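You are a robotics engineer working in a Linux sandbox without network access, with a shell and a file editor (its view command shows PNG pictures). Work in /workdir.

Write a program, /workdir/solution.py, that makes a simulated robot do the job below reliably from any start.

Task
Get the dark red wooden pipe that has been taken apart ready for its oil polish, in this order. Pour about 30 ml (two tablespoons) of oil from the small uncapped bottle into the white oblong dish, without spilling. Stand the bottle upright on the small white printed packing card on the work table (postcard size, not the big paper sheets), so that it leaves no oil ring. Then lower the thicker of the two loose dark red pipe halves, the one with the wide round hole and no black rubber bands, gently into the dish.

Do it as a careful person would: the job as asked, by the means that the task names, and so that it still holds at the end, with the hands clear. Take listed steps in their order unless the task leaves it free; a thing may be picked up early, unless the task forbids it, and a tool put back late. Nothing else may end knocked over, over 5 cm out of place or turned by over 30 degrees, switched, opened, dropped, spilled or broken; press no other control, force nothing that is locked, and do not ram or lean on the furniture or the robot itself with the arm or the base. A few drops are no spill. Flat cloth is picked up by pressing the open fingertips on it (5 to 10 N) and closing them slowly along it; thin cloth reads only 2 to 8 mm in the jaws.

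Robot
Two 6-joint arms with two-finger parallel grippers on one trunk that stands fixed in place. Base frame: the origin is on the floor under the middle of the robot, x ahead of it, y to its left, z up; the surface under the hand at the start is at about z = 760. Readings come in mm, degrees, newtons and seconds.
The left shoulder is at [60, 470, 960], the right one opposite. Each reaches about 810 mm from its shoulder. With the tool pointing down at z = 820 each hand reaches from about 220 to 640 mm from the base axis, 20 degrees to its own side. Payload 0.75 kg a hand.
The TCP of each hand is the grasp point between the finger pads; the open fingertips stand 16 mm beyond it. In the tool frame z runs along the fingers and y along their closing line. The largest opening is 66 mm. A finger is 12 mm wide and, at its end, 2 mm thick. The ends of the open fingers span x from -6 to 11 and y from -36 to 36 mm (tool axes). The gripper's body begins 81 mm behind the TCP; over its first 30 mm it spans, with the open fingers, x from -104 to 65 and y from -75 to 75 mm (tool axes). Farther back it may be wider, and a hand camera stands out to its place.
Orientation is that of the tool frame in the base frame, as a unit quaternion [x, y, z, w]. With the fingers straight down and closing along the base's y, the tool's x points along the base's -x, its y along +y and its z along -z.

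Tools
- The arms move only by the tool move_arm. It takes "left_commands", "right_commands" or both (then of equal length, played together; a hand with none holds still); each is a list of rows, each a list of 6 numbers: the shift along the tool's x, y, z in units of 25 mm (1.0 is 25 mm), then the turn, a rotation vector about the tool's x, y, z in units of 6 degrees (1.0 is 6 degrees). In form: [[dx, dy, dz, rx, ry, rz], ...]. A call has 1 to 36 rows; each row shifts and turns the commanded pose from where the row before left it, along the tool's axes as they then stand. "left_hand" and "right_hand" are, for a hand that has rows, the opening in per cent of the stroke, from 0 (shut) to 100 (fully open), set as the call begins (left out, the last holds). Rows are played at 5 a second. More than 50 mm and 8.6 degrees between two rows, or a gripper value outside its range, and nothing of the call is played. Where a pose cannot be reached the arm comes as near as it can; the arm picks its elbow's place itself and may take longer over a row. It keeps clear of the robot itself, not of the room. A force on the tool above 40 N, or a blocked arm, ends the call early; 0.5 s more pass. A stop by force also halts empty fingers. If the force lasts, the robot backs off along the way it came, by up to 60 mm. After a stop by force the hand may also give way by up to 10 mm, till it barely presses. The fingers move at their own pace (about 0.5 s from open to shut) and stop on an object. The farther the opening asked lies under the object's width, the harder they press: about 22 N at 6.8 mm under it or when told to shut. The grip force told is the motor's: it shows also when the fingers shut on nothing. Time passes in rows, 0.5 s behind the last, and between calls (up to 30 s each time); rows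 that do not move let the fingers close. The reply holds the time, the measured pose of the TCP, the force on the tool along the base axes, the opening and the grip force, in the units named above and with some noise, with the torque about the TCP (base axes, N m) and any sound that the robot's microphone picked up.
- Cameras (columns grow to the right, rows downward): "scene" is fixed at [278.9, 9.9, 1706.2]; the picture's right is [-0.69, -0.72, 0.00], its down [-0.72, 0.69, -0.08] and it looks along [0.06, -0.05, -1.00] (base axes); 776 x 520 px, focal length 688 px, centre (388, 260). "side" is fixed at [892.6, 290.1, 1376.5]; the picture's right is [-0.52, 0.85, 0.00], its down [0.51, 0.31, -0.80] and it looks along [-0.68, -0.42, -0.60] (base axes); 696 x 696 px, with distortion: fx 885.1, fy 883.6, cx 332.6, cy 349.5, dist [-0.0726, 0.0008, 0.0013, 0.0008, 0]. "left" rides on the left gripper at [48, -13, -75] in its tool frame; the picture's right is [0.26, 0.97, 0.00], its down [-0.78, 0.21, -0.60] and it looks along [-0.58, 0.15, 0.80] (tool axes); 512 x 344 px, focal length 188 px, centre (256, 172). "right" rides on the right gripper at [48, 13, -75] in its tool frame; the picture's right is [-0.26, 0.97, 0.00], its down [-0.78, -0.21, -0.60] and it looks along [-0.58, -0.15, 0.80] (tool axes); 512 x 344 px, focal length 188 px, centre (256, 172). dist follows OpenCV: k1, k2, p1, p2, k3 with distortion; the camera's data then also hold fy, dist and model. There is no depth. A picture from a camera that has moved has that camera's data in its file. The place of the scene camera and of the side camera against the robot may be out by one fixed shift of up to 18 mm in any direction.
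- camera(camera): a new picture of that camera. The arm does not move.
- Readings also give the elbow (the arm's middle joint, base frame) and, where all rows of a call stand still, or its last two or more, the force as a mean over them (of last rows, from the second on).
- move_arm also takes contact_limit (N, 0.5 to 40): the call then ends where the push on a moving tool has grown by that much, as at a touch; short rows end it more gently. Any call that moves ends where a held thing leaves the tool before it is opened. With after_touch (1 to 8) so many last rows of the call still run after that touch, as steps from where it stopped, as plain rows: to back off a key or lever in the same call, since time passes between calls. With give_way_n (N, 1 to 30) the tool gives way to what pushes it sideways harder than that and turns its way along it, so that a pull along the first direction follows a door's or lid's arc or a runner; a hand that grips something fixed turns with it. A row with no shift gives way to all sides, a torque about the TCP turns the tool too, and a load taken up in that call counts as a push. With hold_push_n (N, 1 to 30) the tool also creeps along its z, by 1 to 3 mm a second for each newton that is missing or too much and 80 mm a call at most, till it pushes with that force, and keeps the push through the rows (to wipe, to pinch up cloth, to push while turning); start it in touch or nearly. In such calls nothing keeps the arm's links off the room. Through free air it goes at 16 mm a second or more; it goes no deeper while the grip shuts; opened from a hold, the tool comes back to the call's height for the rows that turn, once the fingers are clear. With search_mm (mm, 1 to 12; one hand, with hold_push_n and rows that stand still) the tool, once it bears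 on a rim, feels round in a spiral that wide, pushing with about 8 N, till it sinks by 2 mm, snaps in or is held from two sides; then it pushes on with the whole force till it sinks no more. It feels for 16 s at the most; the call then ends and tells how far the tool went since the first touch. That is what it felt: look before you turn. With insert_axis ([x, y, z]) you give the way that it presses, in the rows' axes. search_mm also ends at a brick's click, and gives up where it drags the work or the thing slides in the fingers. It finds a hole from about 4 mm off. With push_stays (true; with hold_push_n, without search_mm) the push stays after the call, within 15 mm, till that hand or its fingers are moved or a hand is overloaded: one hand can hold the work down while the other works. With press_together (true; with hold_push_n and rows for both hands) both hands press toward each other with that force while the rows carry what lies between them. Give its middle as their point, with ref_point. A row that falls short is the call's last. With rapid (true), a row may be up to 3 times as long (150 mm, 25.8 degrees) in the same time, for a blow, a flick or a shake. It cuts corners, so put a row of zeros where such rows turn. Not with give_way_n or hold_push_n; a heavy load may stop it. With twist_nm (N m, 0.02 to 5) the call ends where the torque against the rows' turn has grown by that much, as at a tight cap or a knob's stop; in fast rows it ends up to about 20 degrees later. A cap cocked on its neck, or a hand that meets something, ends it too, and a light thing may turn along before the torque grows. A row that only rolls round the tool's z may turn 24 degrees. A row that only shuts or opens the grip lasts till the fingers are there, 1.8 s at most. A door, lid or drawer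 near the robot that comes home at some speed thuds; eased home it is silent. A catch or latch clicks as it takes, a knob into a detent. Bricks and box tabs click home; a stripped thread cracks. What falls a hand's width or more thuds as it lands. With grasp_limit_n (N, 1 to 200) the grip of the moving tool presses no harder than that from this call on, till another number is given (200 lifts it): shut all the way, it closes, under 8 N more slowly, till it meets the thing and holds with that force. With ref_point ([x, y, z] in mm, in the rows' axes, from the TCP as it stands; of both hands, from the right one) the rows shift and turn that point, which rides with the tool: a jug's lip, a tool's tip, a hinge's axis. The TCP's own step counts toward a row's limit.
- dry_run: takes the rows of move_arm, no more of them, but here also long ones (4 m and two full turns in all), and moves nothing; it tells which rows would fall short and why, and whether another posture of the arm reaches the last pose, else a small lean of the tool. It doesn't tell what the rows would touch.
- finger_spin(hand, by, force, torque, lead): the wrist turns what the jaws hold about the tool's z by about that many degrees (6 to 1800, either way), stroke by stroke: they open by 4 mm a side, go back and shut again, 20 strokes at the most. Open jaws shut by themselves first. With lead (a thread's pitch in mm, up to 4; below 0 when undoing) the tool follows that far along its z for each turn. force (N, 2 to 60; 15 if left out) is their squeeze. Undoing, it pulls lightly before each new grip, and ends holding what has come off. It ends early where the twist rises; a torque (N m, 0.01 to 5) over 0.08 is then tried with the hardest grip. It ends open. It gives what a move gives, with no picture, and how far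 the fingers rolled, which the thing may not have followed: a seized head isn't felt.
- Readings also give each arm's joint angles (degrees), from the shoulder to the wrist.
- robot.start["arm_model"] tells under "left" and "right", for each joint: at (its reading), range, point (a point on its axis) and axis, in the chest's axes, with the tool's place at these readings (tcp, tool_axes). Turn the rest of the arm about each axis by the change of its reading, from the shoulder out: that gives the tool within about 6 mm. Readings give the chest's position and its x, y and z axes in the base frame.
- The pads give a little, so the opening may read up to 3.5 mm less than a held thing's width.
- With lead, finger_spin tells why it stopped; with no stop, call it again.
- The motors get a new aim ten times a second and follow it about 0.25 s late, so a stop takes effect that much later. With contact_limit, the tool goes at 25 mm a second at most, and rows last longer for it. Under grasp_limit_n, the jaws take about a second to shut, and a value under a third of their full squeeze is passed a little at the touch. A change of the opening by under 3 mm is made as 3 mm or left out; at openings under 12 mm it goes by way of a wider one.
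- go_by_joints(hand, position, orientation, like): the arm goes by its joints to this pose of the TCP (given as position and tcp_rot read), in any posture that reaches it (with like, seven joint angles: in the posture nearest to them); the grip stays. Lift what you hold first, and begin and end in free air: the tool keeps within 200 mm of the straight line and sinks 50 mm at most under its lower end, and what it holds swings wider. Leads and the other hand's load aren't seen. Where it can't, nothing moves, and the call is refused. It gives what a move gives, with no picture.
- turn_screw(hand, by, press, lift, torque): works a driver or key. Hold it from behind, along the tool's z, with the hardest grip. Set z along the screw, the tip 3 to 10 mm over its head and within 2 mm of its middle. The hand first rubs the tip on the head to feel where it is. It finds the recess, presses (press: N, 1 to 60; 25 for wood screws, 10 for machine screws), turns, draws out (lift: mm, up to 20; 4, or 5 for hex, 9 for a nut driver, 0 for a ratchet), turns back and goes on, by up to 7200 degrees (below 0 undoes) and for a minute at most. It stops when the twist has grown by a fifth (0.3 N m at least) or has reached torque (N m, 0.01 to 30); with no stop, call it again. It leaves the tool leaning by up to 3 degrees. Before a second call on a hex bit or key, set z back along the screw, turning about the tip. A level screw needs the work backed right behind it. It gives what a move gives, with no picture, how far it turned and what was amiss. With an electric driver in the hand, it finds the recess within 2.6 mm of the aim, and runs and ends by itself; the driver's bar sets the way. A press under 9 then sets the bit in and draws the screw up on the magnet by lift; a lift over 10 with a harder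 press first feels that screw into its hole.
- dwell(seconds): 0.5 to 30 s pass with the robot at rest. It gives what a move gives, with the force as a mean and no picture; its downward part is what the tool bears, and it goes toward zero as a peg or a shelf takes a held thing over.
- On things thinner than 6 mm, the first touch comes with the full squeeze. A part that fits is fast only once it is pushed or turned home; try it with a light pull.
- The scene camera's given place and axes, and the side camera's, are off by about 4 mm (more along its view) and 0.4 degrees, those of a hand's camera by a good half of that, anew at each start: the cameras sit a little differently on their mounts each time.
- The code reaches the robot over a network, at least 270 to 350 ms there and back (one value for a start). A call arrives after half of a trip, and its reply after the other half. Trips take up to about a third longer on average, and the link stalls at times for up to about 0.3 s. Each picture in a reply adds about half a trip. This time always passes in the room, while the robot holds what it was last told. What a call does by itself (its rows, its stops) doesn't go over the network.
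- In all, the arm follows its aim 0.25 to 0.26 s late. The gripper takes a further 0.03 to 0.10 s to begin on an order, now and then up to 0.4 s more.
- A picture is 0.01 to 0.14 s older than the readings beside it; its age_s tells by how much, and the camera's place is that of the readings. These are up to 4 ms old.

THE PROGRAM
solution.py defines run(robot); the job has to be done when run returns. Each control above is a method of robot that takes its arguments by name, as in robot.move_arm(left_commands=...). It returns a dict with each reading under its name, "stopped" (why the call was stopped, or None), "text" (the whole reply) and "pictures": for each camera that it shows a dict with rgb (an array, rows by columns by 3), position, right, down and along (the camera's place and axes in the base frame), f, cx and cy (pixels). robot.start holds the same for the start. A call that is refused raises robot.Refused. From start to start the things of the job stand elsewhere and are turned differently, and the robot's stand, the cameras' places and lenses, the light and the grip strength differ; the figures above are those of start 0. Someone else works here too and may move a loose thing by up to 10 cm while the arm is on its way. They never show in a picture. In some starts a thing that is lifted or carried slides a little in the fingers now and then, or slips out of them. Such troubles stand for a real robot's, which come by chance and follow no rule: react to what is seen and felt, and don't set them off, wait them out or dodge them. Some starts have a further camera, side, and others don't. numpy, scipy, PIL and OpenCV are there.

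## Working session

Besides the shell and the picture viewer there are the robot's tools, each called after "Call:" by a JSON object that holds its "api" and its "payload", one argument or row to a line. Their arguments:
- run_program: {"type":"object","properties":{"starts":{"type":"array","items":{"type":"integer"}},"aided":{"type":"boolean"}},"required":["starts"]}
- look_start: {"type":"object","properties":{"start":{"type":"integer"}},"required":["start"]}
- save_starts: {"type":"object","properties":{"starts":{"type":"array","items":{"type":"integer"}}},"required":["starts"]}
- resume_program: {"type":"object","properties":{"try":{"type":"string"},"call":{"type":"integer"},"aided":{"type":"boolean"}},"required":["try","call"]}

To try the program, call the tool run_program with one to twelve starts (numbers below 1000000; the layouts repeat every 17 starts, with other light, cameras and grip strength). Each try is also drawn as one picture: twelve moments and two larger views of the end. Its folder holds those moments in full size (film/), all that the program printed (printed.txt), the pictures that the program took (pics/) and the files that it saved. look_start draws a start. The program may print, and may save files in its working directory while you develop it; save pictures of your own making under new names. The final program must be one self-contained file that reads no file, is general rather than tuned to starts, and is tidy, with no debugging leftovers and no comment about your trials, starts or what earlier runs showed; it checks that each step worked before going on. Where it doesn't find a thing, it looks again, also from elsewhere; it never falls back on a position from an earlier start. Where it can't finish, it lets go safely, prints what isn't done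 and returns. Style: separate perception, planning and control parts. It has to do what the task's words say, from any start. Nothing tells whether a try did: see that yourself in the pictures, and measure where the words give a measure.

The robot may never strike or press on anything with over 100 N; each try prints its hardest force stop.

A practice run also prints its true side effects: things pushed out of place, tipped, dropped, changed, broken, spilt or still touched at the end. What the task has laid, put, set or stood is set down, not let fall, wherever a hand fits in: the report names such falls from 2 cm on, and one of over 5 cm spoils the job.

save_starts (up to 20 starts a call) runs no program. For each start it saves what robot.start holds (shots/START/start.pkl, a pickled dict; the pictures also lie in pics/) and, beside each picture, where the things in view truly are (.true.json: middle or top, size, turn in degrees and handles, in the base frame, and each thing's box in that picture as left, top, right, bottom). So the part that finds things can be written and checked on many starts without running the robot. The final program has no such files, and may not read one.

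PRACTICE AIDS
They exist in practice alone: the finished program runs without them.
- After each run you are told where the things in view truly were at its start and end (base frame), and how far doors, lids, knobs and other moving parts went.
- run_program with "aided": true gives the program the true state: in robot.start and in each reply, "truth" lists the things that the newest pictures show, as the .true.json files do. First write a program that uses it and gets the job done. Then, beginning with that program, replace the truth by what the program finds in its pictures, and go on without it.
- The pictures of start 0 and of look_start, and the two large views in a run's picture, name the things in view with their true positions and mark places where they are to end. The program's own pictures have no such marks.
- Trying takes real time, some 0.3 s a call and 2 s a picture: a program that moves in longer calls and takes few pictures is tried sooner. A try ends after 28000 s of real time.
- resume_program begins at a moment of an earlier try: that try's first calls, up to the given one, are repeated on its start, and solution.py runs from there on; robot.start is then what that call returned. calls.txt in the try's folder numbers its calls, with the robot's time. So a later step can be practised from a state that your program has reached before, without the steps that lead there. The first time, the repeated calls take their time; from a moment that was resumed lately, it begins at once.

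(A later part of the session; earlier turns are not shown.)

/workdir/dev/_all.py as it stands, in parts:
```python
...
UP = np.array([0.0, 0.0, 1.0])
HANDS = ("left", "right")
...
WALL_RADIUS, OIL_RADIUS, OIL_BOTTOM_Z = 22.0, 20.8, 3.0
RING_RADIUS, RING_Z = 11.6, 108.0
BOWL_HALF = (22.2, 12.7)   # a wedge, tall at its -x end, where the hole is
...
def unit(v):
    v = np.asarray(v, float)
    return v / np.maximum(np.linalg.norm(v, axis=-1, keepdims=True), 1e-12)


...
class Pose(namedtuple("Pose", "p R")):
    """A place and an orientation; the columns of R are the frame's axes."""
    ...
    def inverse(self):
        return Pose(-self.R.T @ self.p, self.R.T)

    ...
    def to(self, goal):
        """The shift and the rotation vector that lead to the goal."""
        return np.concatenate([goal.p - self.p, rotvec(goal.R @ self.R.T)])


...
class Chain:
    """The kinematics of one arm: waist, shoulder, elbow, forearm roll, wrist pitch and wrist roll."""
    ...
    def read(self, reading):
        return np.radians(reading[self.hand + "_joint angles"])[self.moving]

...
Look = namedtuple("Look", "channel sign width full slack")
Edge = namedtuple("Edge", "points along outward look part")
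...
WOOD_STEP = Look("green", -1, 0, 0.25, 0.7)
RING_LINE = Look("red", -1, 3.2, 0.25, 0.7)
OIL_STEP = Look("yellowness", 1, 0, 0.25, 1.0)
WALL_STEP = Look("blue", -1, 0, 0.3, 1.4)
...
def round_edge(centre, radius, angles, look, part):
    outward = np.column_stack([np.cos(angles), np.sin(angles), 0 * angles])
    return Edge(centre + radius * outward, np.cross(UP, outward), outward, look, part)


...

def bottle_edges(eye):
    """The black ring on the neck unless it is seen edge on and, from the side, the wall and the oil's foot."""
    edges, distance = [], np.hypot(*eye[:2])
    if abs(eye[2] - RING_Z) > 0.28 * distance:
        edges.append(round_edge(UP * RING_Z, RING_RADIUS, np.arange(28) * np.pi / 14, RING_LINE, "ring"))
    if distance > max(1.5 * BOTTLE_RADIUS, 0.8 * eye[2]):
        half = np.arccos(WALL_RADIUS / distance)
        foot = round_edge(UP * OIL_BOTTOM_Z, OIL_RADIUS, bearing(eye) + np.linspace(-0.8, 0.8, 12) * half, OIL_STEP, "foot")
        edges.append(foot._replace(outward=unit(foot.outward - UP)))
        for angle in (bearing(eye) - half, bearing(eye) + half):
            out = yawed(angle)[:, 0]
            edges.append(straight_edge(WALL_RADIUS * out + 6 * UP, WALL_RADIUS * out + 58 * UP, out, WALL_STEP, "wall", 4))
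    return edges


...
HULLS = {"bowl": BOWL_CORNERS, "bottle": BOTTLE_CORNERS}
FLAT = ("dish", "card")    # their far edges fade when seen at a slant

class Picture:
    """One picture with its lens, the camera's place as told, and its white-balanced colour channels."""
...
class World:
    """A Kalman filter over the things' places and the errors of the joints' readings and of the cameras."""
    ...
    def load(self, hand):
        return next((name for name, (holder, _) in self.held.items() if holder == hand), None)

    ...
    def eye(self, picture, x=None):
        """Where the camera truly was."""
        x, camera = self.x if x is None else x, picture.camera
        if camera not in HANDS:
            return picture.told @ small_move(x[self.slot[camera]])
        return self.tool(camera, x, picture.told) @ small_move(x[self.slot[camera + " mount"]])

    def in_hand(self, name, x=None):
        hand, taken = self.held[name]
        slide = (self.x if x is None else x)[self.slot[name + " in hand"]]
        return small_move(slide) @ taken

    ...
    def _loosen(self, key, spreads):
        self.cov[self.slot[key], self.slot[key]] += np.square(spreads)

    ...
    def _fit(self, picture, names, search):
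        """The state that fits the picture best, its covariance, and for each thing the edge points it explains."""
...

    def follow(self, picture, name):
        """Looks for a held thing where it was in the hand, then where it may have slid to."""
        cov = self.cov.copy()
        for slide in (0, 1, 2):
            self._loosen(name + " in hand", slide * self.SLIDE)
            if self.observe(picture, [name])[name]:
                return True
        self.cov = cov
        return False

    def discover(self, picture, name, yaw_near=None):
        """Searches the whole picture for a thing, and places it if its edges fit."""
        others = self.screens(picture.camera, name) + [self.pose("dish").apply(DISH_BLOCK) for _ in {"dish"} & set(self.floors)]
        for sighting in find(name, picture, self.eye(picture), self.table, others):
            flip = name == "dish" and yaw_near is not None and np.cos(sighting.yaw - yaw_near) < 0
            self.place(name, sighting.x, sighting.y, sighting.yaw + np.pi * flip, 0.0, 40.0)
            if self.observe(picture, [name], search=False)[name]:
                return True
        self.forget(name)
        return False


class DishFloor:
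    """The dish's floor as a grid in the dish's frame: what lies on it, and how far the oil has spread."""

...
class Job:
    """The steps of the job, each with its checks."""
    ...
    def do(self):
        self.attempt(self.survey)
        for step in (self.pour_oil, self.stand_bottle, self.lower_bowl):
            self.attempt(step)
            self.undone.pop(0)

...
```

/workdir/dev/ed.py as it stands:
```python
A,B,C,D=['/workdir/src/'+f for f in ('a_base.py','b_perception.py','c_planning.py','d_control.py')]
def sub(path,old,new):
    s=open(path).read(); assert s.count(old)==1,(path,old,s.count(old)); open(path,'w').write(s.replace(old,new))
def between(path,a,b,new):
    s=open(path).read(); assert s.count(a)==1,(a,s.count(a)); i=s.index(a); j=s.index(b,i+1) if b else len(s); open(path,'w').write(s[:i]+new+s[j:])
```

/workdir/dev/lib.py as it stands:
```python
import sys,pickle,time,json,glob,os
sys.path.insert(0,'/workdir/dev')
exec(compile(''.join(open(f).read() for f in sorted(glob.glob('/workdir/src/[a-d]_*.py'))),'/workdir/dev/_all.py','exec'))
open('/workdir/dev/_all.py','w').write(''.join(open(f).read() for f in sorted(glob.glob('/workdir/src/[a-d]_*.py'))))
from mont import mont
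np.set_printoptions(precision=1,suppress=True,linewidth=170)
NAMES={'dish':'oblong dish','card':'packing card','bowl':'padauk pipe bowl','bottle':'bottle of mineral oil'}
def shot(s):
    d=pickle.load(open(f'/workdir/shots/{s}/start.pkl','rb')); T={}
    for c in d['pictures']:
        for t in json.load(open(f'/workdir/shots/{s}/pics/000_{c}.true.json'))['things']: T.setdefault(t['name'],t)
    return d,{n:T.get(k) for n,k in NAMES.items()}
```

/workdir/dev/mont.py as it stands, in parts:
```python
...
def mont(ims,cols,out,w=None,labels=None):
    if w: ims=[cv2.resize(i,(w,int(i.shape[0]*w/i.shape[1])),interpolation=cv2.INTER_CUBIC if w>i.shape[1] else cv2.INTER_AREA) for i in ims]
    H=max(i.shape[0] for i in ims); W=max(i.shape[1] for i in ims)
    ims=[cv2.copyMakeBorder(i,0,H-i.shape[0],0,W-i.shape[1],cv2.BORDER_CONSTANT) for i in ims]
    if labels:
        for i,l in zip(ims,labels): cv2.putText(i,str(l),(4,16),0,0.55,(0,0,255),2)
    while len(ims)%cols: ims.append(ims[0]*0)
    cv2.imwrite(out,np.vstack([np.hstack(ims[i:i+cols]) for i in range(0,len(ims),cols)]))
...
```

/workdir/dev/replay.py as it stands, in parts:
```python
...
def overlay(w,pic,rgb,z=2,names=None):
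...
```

```bash
cd /workdir/dev; cat > /tmp/e1.py <<'E'
from ed import *
sub(A,"RING_RADIUS, RING_Z = 11.6, 108.0","RING_RADIUS, RING_THICKNESS, RING_Z = 11.6, 3.2, 108.0")
sub(B,'''RING_LINE = Look("red", -1, 3.2, 0.25, 0.7)
''','''RING_LINE = Look("red", -1, RING_THICKNESS, 0.25, 0.7)
RING_STEP = Look("red", -1, 0, 0.35, 0.7)
''')
between(B,"def bottle_edges(eye):","    if distance > max(1.5",'''def ring_edge(eye):
    """The black ring on the bottle's neck: a line from afar, its outline from near by or edge on."""
    ring = round_edge(UP * RING_Z, RING_RADIUS, np.arange(28) * np.pi / 14, RING_LINE, "ring")
    offset = eye - UP * RING_Z
    if np.linalg.norm(offset) > 220 and abs(unit(offset)[2]) > 0.27:
        return ring
    sight = unit(eye - ring.points)
    outward = np.copysign(1, offset[2]) * unit(np.cross(ring.along, sight))
    return Edge(ring.points + RING_THICKNESS / 2 * outward, np.cross(sight, outward), outward, RING_STEP, "ring")


def bottle_edges(eye):
    """The ring and, from the side, the wall and the oil's foot."""
    edges, distance = [ring_edge(eye)], np.hypot(*eye[:2])
''')
sub(B,'''FLAT = ("dish", "card") ''','''TELLING = {"bowl": "outline", "bottle": "ring"}     # the part that shows how a held thing lies in the hand
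FLAT = ("dish", "card") ''')
between(B,"    def follow(self, picture, name):","    def discover(",'''    def follow(self, picture, name):
        """Looks for a held thing where it was in the hand, then where it may have slid to."""
        key, x, cov, fits = name + " in hand", self.x, self.cov, []
        down = -self.in_hand(name).R[:, 2]
        for looseness, drop in ((0.1, 0), (1, 0), (1, 14), (1, 28), (2, 7)):
            self.x, self.cov = x.copy(), cov.copy()
            self.x[self.slot[key][:3]] += drop * down
            self._loosen(key, looseness * self.SLIDE)
            state, spread, hits = self._fit(picture, [name], True)
            points = hits[name].get(TELLING[name], [])
            share = sum(points) / max(len(points), 14)
            fits.append((share - 0.1 * looseness, share, state, (spread + spread.T) / 2))
            if share > 0.8:
                break
        _, share, state, spread = max(fits, key=lambda fit: fit[0])
        self.x, self.cov = (state, spread) if share > 0.55 else (x, cov)
        return share > 0.55

    def slid(self, name):
        """How far a held thing has moved in the fingers, with its turn counted at a lever of 40 mm."""
        slide = self.x[self.slot[name + " in hand"]]
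        return np.linalg.norm(slide[:3]) + 40 * np.linalg.norm(slide[3:])

''')
E
cp -r ../src /tmp/src_v3; python3 /tmp/e1.py
cat > t16.py <<'E'
"""collect the world states before each follow with the old source, for testing new trackers"""
import sys,glob,pickle,copy
src,run=sys.argv[1:3]
code=''.join(open(f).read() for f in sorted(glob.glob(src+'/[a-d]_*.py')))
exec(code)
if 'cal' in src: exec(open('/workdir/dev/calib.py').read())
class End(BaseException): pass
class Fake:
    class Refused(Exception): pass
    def __init__(s,run):
        s.start,s.rec=pickle.load(open(glob.glob(f'/workdir/runs/{run}*/log.pkl')[0],'rb')); s.log=[]
    def __getattr__(s,n):
        def f(**k):
            if len(s.log)>=len(s.rec): raise End()
            m,kk,r=s.rec[len(s.log)]
            if m!=n or k.get('camera')!=kk.get('camera'): print('DIVERGED at',len(s.log)+1); raise End()
            s.log.append(0); return r
        return f
f=Fake(run); out=[]; old=World.follow
def follow(s,p,name):
    out.append(dict(n=len(f.log),name=name,x=s.x.copy(),cov=s.cov.copy(),floors=dict(s.floors),held={k:(h,tuple(t)) for k,(h,t) in s.held.items()},reading={k:v for k,v in s.reading.items() if k!='pictures'},cam=p.camera,pic=f.rec[len(f.log)-1][2]['pictures'][p.camera]))
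    return old(s,p,name)
World.follow=follow
try: Job(f).do()
except (End,Failure): pass
pickle.dump((f.start,out),open(f'/tmp/held_{run}.pkl','wb')); print(run,[(o['n'],o['name']) for o in out])
E
cat calib.py | head -30; (python3 t16.py /tmp/src_cal 010_start2; python3 t16.py /tmp/src_cal 010_start7) & (python3 t16.py /tmp/src_v2 009_start1; python3 t16.py /tmp/src_v2 009_start7;python3 t16.py /tmp/src_v2 009_start3); wait
```

```text
def _pour_oil(self):
    world, planner, hand = self.world, self.planner, self.take_bottle()
    watcher = HANDS[1 - HANDS.index(hand)]
    pour = planner.pour(self.floor, self.pictures["scene"])
    self.source, cameras = pour.spot, ["scene", watcher]
    self.go(watcher, planner.watch(watcher, self.floor, pour, self.pictures["scene"], self.pictures[watcher]))
    self.look(watcher); self.floor.note_dry(self.pictures[watcher])
    aside = planner.holding("bottle", planner.bottle_place(), CARRY_HEIGHT)
    self.go(hand, aside); self.arms.wait(3); self.look(hand); self.gauge(cameras)
    def stage(tilts,hold):
        self.go(hand, planner.pouring(pour, CARRY_TILT))
        self.arms.follow(hand, [planner.reach(hand, planner.pouring(pour, t)) for t in np.linspace(CARRY_TILT, 75 * DEG, 4)[1:]], CAREFUL)
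        self.arms.settle(hand, planner.pouring(pour, 75 * DEG), 4.0)
        for t in tilts:
            self.arms.nudge(hand, planner.pouring(pour, t*DEG)); m=self.gauge(cameras)
            if hold and m[0]>hold: break
        self.arms.follow(hand, [planner.reach(hand, planner.pouring(pour._replace(height=pour.height + 10), tilt)) for tilt in (FIRST_TILT, CARRY_TILT)], 2 * CAREFUL)
        self.gauge(cameras); self.go(hand, aside); self.arms.wait(2); self.gauge(cameras); self.look(hand); self.arms.wait(10); m=self.gauge(cameras)
        print('stage',round(float(t),1),m,len(self.robot.log))
        return t
    t=stage(np.arange(76,95,1.5),3)
    for k in range(7):
        t+=1.2; stage([t-3,t,t],0)
    raise Failure('calibrated')
Job.pour_oil=_pour_oilTraceback (most recent call last):
  File "/tmp/e1.py", line 1, in <module>
    from ed import *
ModuleNotFoundError: No module named 'ed'
Traceback (most recent call last):
  File "/workdir/dev/t16.py", line 19, in <module>
    f=Fake(run); out=[]; old=World.follow
  File "/workdir/dev/t16.py", line 11, in __init__
    s.start,s.rec=pickle.load(open(glob.glob(f'/workdir/runs/{run}*/log.pkl')[0],'rb')); s.log=[]
                                   ~~~~~~~~~~~~~~~~~~~~~~~~~~~~~~~~~~~~~~~~~~^^^
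IndexError: list index out of range
Traceback (most recent call last):
  File "/workdir/dev/t16.py", line 19, in <module>
    f=Fake(run); out=[]; old=World.follow
  File "/workdir/dev/t16.py", line 11, in __init__
    s.start,s.rec=pickle.load(open(glob.glob(f'/workdir/runs/{run}*/log.pkl')[0],'rb')); s.log=[]
                                   ~~~~~~~~~~~~~~~~~~~~~~~~~~~~~~~~~~~~~~~~~~^^^
IndexError: list index out of range
Traceback (most recent call last):
  File "/workdir/dev/t16.py", line 19, in <module>
    f=Fake(run); out=[]; old=World.follow
  File "/workdir/dev/t16.py", line 11, in __init__
    s.start,s.rec=pickle.load(open(glob.glob(f'/workdir/runs/{run}*/log.pkl')[0],'rb')); s.log=[]
                                   ~~~~~~~~~~~~~~~~~~~~~~~~~~~~~~~~~~~~~~~~~~^^^
IndexError: list index out of range
Traceback (most recent call last):
  File "/workdir/dev/t16.py", line 19, in <module>
    f=Fake(run); out=[]; old=World.follow
  File "/workdir/dev/t16.py", line 11, in __init__
    s.start,s.rec=pickle.load(open(glob.glob(f'/workdir/runs/{run}*/log.pkl')[0],'rb')); s.log=[]
                                   ~~~~~~~~~~~~~~~~~~~~~~~~~~~~~~~~~~~~~~~~~~^^^
IndexError: list index out of range
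Traceback (most recent call last):
  File "/workdir/dev/t16.py", line 19, in <module>
    f=Fake(run); out=[]; old=World.follow
  File "/workdir/dev/t16.py", line 11, in __init__
    s.start,s.rec=pickle.load(open(glob.glob(f'/workdir/runs/{run}*/log.pkl')[0],'rb')); s.log=[]
                                   ~~~~~~~~~~~~~~~~~~~~~~~~~~~~~~~~~~~~~~~~~~^^^
IndexError: list index out of range
```

```bash
cd /workdir/dev; export PYTHONPATH=/workdir/dev; python3 /tmp/e1.py
sed -i 's/src,run=sys.argv/src,RUN=sys.argv/; s/f=Fake(run)/f=Fake(RUN)/; s/held_{run}/held_{RUN}/; s/print(run,/print(RUN,/' t16.py
(python3 t16.py /tmp/src_cal 010_start2; python3 t16.py /tmp/src_cal 010_start7) & (python3 t16.py /tmp/src_v2 009_start1; python3 t16.py /tmp/src_v2 009_start7;python3 t16.py /tmp/src_v2 009_start3); wait
```

```text
Traceback (most recent call last):
  File "/workdir/dev/t16.py", line 5, in <module>
    exec(code)
    ~~~~^^^^^^
  File "<string>", line 12, in <module>
ModuleNotFoundError: No module named 'cv2'
Traceback (most recent call last):
  File "/workdir/dev/t16.py", line 5, in <module>
    exec(code)
    ~~~~^^^^^^
  File "<string>", line 12, in <module>
ModuleNotFoundError: No module named 'cv2'
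Traceback (most recent call last):
  File "/workdir/dev/t16.py", line 5, in <module>
    exec(code)
    ~~~~^^^^^^
  File "<string>", line 12, in <module>
ModuleNotFoundError: No module named 'cv2'
Traceback (most recent call last):
  File "/workdir/dev/t16.py", line 5, in <module>
    exec(code)
    ~~~~^^^^^^
  File "<string>", line 12, in <module>
ModuleNotFoundError: No module named 'cv2'
Traceback (most recent call last):
  File "/workdir/dev/t16.py", line 5, in <module>
    exec(code)
    ~~~~^^^^^^
  File "<string>", line 12, in <module>
ModuleNotFoundError: No module named 'cv2'
```

```bash
cd /workdir/dev; grep -c RING_STEP ../src/b_perception.py
(python3 t16.py /tmp/src_cal 010_start2; python3 t16.py /tmp/src_cal 010_start7) & (python3 t16.py /tmp/src_v2 009_start1; python3 t16.py /tmp/src_v2 009_start7;python3 t16.py /tmp/src_v2 009_start3); wait
```

```text
2
stage 91.0 [8.541 8.649] 84
Trying again, as the dish is no longer where it was.
Trying again, as the dish is no longer where it was.
Trying again, as the dish is no longer where it was.
010_start2 [(28, 'bottle'), (30, 'bottle'), (35, 'bottle'), (81, 'bottle'), (101, 'bottle'), (120, 'bottle')]
Trying again, as the bottle slipped out of the fingers.
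The dish holds about 28 ml of oil.
Trying again, as the fingers did not close on the bowl.
Trying again, as the fingers did not close on the bowl.
Trying again, as the fingers did not close on the bowl.
Trying again, as the fingers did not close on the bowl.
009_start1 [(28, 'bottle'), (45, 'bottle'), (47, 'bottle'), (51, 'bottle'), (101, 'bottle'), (124, 'bottle'), (126, 'bottle'), (129, 'bottle')]
stage 83.5 [10.05795 10.20285] 70
stage 84.7 [17.83395 17.92215] 93
stage 85.9 [26.6175 26.6571] 116
stage 87.1 [23.36625 23.37885] 139
stage 88.3 [28.25685 28.25685] 162
stage 89.5 [29.59785 29.59785] 185
stage 90.7 [30.56085 30.56085] 208
stage 91.9 [30.87585 30.87585] 231
010_start7 [(28, 'bottle'), (30, 'bottle'), (35, 'bottle'), (67, 'bottle'), (90, 'bottle'), (113, 'bottle'), (136, 'bottle'), (159, 'bottle'), (182, 'bottle'), (205, 'bottle'), (228, 'bottle')]
The dish holds about 28 ml of oil.
009_start7 [(28, 'bottle'), (30, 'bottle'), (34, 'bottle'), (85, 'bottle'), (87, 'bottle'), (90, 'bottle'), (111, 'bowl'), (113, 'bowl'), (115, 'bowl'), (117, 'bowl')]
The dish holds about 27 ml of oil.
Trying again, as the fingers did not close on the bowl.
Trying again, as the fingers did not close on the bowl.
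Trying again, as the fingers did not close on the bowl.
Trying again, as the fingers did not close on the bowl.
009_start3 [(28, 'bottle'), (30, 'bottle'), (34, 'bottle'), (85, 'bottle'), (106, 'bottle'), (108, 'bottle'), (111, 'bottle')]
```

```bash
cd /workdir/dev; cat > t17.py <<'E'
from replay import *
def states(RUN):
    st,out=pickle.load(open(f'/tmp/held_{RUN}.pkl','rb')); w=World(st,{h:Chain(st,h) for h in HANDS}); prev=None
    for o in out:
        held={k:(h,Pose(*t)) for k,(h,t) in o['held'].items()}; n=o['name']
        same=prev is not None and n in w.held and np.allclose(w.held[n][1].p,held[n][1].p)
        if not same: w.x,w.cov=o['x'].copy(),o['cov'].copy()
        w.floors,w.held,w.reading=o['floors'],held,o['reading']; prev=o
        yield w,o
if __name__=='__main__':
  ims={}
  for RUN in sys.argv[1].split(','):
    for w,o in states(RUN):
        p=Picture(o['cam'],o['pic']); n=o['name']; t=time.time(); r=w.follow(p,n); s=w.x[w.slot[n+' in hand']]
        hits=w._fit(p,[n],False)[2][n]
        print(RUN,o['n'],n,r,s[:3],np.degrees(s[3:]),'slid %.1f'%w.slid(n),'grip',w.in_hand(n).inverse().p,{k:f'{sum(v)}/{len(v)}' for k,v in hits.items()},'%.1fs'%(time.time()-t))
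        if f"{RUN}:{o['n']}" in sys.argv[2:]: ims[f"{RUN}:{o['n']}"]=overlay(w,p,o['pic']['rgb'],names=[n])
  if ims: mont(list(ims.values()),2,'/workdir/viz/a.png',800,list(ims))
E
python3 t17.py 010_start2,010_start7,009_start1,009_start7,009_start3 010_start2:30 010_start2:120 009_start1:126 009_start7:113
```

```text
010_start2 28 bottle True [-1.3  0.4  0.8] [ 0.1 -1.3 -0.8] slid 2.6 grip [ 0.7  1.4 55.3] {'ring': '28/28', 'foot': '2/12', 'wall': '16/16'} 0.8s
010_start2 30 bottle True [18.5 -1.5 20.3] [ 1.2 -3.8 -3.2] slid 31.1 grip [-2.9 -2.5 82.7] {'ring': '27/28', 'foot': '0/1', 'wall': '23/25'} 1.8s
010_start2 35 bottle True [18.4 -1.6 20.4] [ 1.2 -4.1 -3.4] slid 31.3 grip [-3.  -2.4 82.7] {'ring': '27/28', 'foot': '0/1', 'wall': '22/25'} 0.7s
010_start2 81 bottle True [19.2 -1.7 25.7] [ 0.7 -3.4 -2.6] slid 35.2 grip [-6.2 -5.5 86.2] {'ring': '26/28', 'wall': '21/25'} 1.1s
010_start2 101 bottle True [19.6 -1.7 26.6] [ 0.6 -4.6 -2.6] slid 36.8 grip [-6.1 -5.4 87.3] {'ring': '26/28', 'wall': '21/25'} 0.7s
010_start2 120 bottle True [32.4 -1.8 31.9] [  1.9 -10.8  -4.5] slid 53.8 grip [  0.7  -1.  101.4] {'ring': '15/28'} 2.3s
010_start7 28 bottle True [-0.8 -2.3 -0.4] [-0.2 -1.   1.1] slid 3.5 grip [ 0.4  3.4 55.7] {'ring': '26/28', 'foot': '3/12', 'wall': '17/17'} 0.8s
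010_start7 30 bottle True [-0.9 -2.3 -0.5] [-0.1 -1.3  1. ] slid 3.6 grip [ 0.4  3.4 55.5] {'ring': '27/28', 'foot': '3/12', 'wall': '17/17'} 0.7s
010_start7 35 bottle True [-0.7 -2.3 -0.7] [-0.1 -1.8  0.8] slid 3.9 grip [ 0.5  3.6 55.5] {'ring': '28/28', 'foot': '3/12', 'wall': '17/17'} 0.8s
010_start7 67 bottle True [-0.5 -2.5 -0.9] [-0.  -2.1  0.6] slid 4.2 grip [ 0.6  3.9 55.7] {'ring': '27/28', 'foot': '2/11', 'wall': '16/17'} 0.8s
010_start7 90 bottle True [-0.2 -2.6 -0.7] [-0.  -2.3  0.6] slid 4.3 grip [ 0.5  4.  56. ] {'ring': '27/28', 'foot': '4/10', 'wall': '17/17'} 0.8s
010_start7 113 bottle True [-0.3 -2.6 -0.9] [ 0.  -2.6  0.5] slid 4.6 grip [ 0.5  4.1 55.8] {'ring': '28/28', 'foot': '3/11', 'wall': '16/17'} 0.8s
010_start7 136 bottle True [-0.6 -2.6 -0.8] [ 0.1 -2.8  0.3] slid 4.7 grip [ 0.3  3.9 55.6] {'ring': '27/28', 'foot': '2/11', 'wall': '17/17'} 0.8s
010_start7 159 bottle True [-0.4 -2.6 -0.7] [ 0.2 -2.9  0.3] slid 4.8 grip [ 0.3  3.9 55.9] {'ring': '28/28', 'foot': '2/12', 'wall': '17/17'} 0.8s
010_start7 182 bottle True [-0.2 -2.7 -0.7] [ 0.2 -3.   0.2] slid 4.9 grip [ 0.4  4.  56. ] {'ring': '28/28', 'foot': '3/11', 'wall': '17/17'} 0.8s
010_start7 205 bottle True [-0.2 -2.6 -0.8] [ 0.3 -3.1  0.1] slid 4.9 grip [ 0.5  4.1 56. ] {'ring': '28/28', 'foot': '3/12', 'wall': '17/17'} 0.9s
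010_start7 228 bottle True [-0.1 -2.7 -0.7] [ 0.3 -3.2  0.1] slid 5.0 grip [ 0.4  4.1 56.1] {'ring': '28/28', 'foot': '3/11', 'wall': '16/17'} 0.8s
009_start1 28 bottle True [-0.2 -1.3  0.8] [ 0.2 -0.9 -1.3] slid 2.6 grip [ 0.4  2.9 56.7] {'ring': '28/28', 'foot': '1/6', 'wall': '13/18'} 0.8s
009_start1 45 bottle True [ 0.  -1.3  0.6] [ 0.  -0.5 -0.3] slid 1.8 grip [ 1.6  1.6 56.8] {'ring': '27/28', 'foot': '1/3', 'wall': '15/18'} 0.8s
009_start1 47 bottle True [ 0.2 -1.4  0.8] [-0.  -1.  -0.3] slid 2.4 grip [ 1.5  1.6 57.1] {'ring': '26/28', 'foot': '0/4', 'wall': '16/18'} 0.9s
009_start1 51 bottle True [-0.  -1.3  1. ] [ 0.1 -1.4 -0.4] slid 2.6 grip [ 1.4  1.4 57. ] {'ring': '27/28', 'foot': '1/5', 'wall': '8/18'} 0.8s
009_start1 101 bottle True [-0.  -1.3 -0.9] [ 0.1 -2.9 -0.5] slid 3.6 grip [ 2.3  2.6 56. ] {'ring': '28/28', 'foot': '0/4', 'wall': '9/18'} 0.8s
009_start1 124 bottle True [ 3.8 -2.2 -4.9] [ 0.6 -4.2 -1.5] slid 9.6 grip [ 4.8  7.5 57. ] {'ring': '28/28', 'foot': '0/2', 'wall': '14/19'} 1.3s
009_start1 126 bottle True [ 3.7 -2.2 -4.9] [ 0.6 -4.3 -1.7] slid 9.8 grip [ 4.8  7.6 56.9] {'ring': '28/28', 'foot': '0/2', 'wall': '14/19'} 0.8s
009_start1 129 bottle True [ 3.8 -2.2 -4.6] [ 0.6 -4.2 -1.7] slid 9.5 grip [ 4.7  7.4 57.1] {'ring': '28/28', 'foot': '0/2', 'wall': '13/19'} 0.8s
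009_start7 28 bottle True [-0.5 -1.5  0.1] [-0.1 -1.1  0.4] slid 2.4 grip [ 0.9  3.7 56.7] {'ring': '27/28', 'foot': '2/8', 'wall': '17/17'} 0.8s
009_start7 30 bottle True [-0.5 -1.6  0.1] [-0.  -1.6  0.2] slid 2.8 grip [ 0.8  3.7 56.6] {'ring': '27/28', 'foot': '0/8', 'wall': '17/17'} 0.7s
009_start7 34 bottle True [-0.7 -1.6 -0.4] [-0.  -2.   0.2] slid 3.2 grip [ 1.   4.  56.3] {'ring': '28/28', 'foot': '2/7', 'wall': '13/17'} 0.7s
009_start7 85 bottle True [-0.4 -1.6  0.1] [-0.  -1.7  0.2] slid 2.9 grip [ 0.8  3.7 56.8] {'ring': '28/28', 'foot': '2/7', 'wall': '14/18'} 0.7s
009_start7 87 bottle True [-0.6 -1.7  0.2] [ 0.1 -2.3 -0. ] slid 3.4 grip [ 0.6  3.6 56.6] {'ring': '28/28', 'foot': '4/9', 'wall': '17/17'} 0.7s
009_start7 90 bottle True [-0.5 -1.7  0.4] [ 0.1 -2.6 -0. ] slid 3.7 grip [ 0.5  3.6 56.8] {'ring': '28/28', 'foot': '3/9', 'wall': '15/17'} 0.8s
009_start7 111 bowl True [ 0.2 -2.6 -0.5] [ 1.1 -0.5  0.1] slid 3.5 grip [-4.9 -0.3 23.4] {'outline': '53/54', 'hole': '14/14'} 0.9s
009_start7 113 bowl True [-0.1 -2.6 -1. ] [ 1.  -0.9 -0. ] slid 3.7 grip [-4.6 -0.2 22.9] {'outline': '50/50', 'hole': '14/14'} 0.8s
009_start7 115 bowl True [ 1.3 -2.3 -0.6] [ 1.  -0.8 -0. ] slid 3.5 grip [-6.   0.1 23.3] {'outline': '48/50', 'hole': '14/14'} 0.8s
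009_start7 117 bowl True [ 1.9 -2.3 -0.3] [ 0.9 -0.8 -0. ] slid 3.8 grip [-6.7  0.1 23.5] {'outline': '41/50', 'hole': '14/14'} 0.9s
009_start3 28 bottle True [-0.6 -0.3  0.5] [ 0.1 -0.8 -0.8] slid 1.7 grip [ 0.8  2.9 55.5] {'ring': '28/28', 'foot': '2/12', 'wall': '14/16'} 0.8s
009_start3 30 bottle True [-0.6 -0.4  0.9] [ 0.2 -1.4 -1. ] slid 2.4 grip [ 0.5  2.7 55.7] {'ring': '27/28', 'foot': '3/12', 'wall': '14/16'} 0.7s
009_start3 34 bottle True [-0.2 -0.3  1.7] [ 0.1 -1.9 -1. ] slid 3.2 grip [ 0.3  2.3 56.5] {'ring': '28/28', 'foot': '1/12', 'wall': '9/17'} 0.7s
009_start3 85 bottle True [ 0.  -0.2  2. ] [ 0.2 -2.  -1.1] slid 3.6 grip [ 0.3  2.2 56.8] {'ring': '28/28', 'foot': '2/12', 'wall': '7/17'} 0.7s
009_start3 106 bottle True [ 0.4 -0.3  1.9] [ 0.3 -2.8 -1.2] slid 4.0 grip [ 0.4  2.4 57.1] {'ring': '28/28', 'foot': '3/12', 'wall': '15/18'} 0.8s
009_start3 108 bottle True [ 0.9 -0.5  2.1] [ 0.2 -3.  -1.3] slid 4.6 grip [ 0.4  2.6 57.6] {'ring': '28/28', 'foot': '3/12', 'wall': '15/18'} 0.7s
009_start3 111 bottle True [ 1.  -0.5  2.1] [ 0.3 -3.4 -1.4] slid 4.9 grip [ 0.4  2.6 57.8] {'ring': '28/28', 'foot': '3/12', 'wall': '15/18'} 0.6s
```

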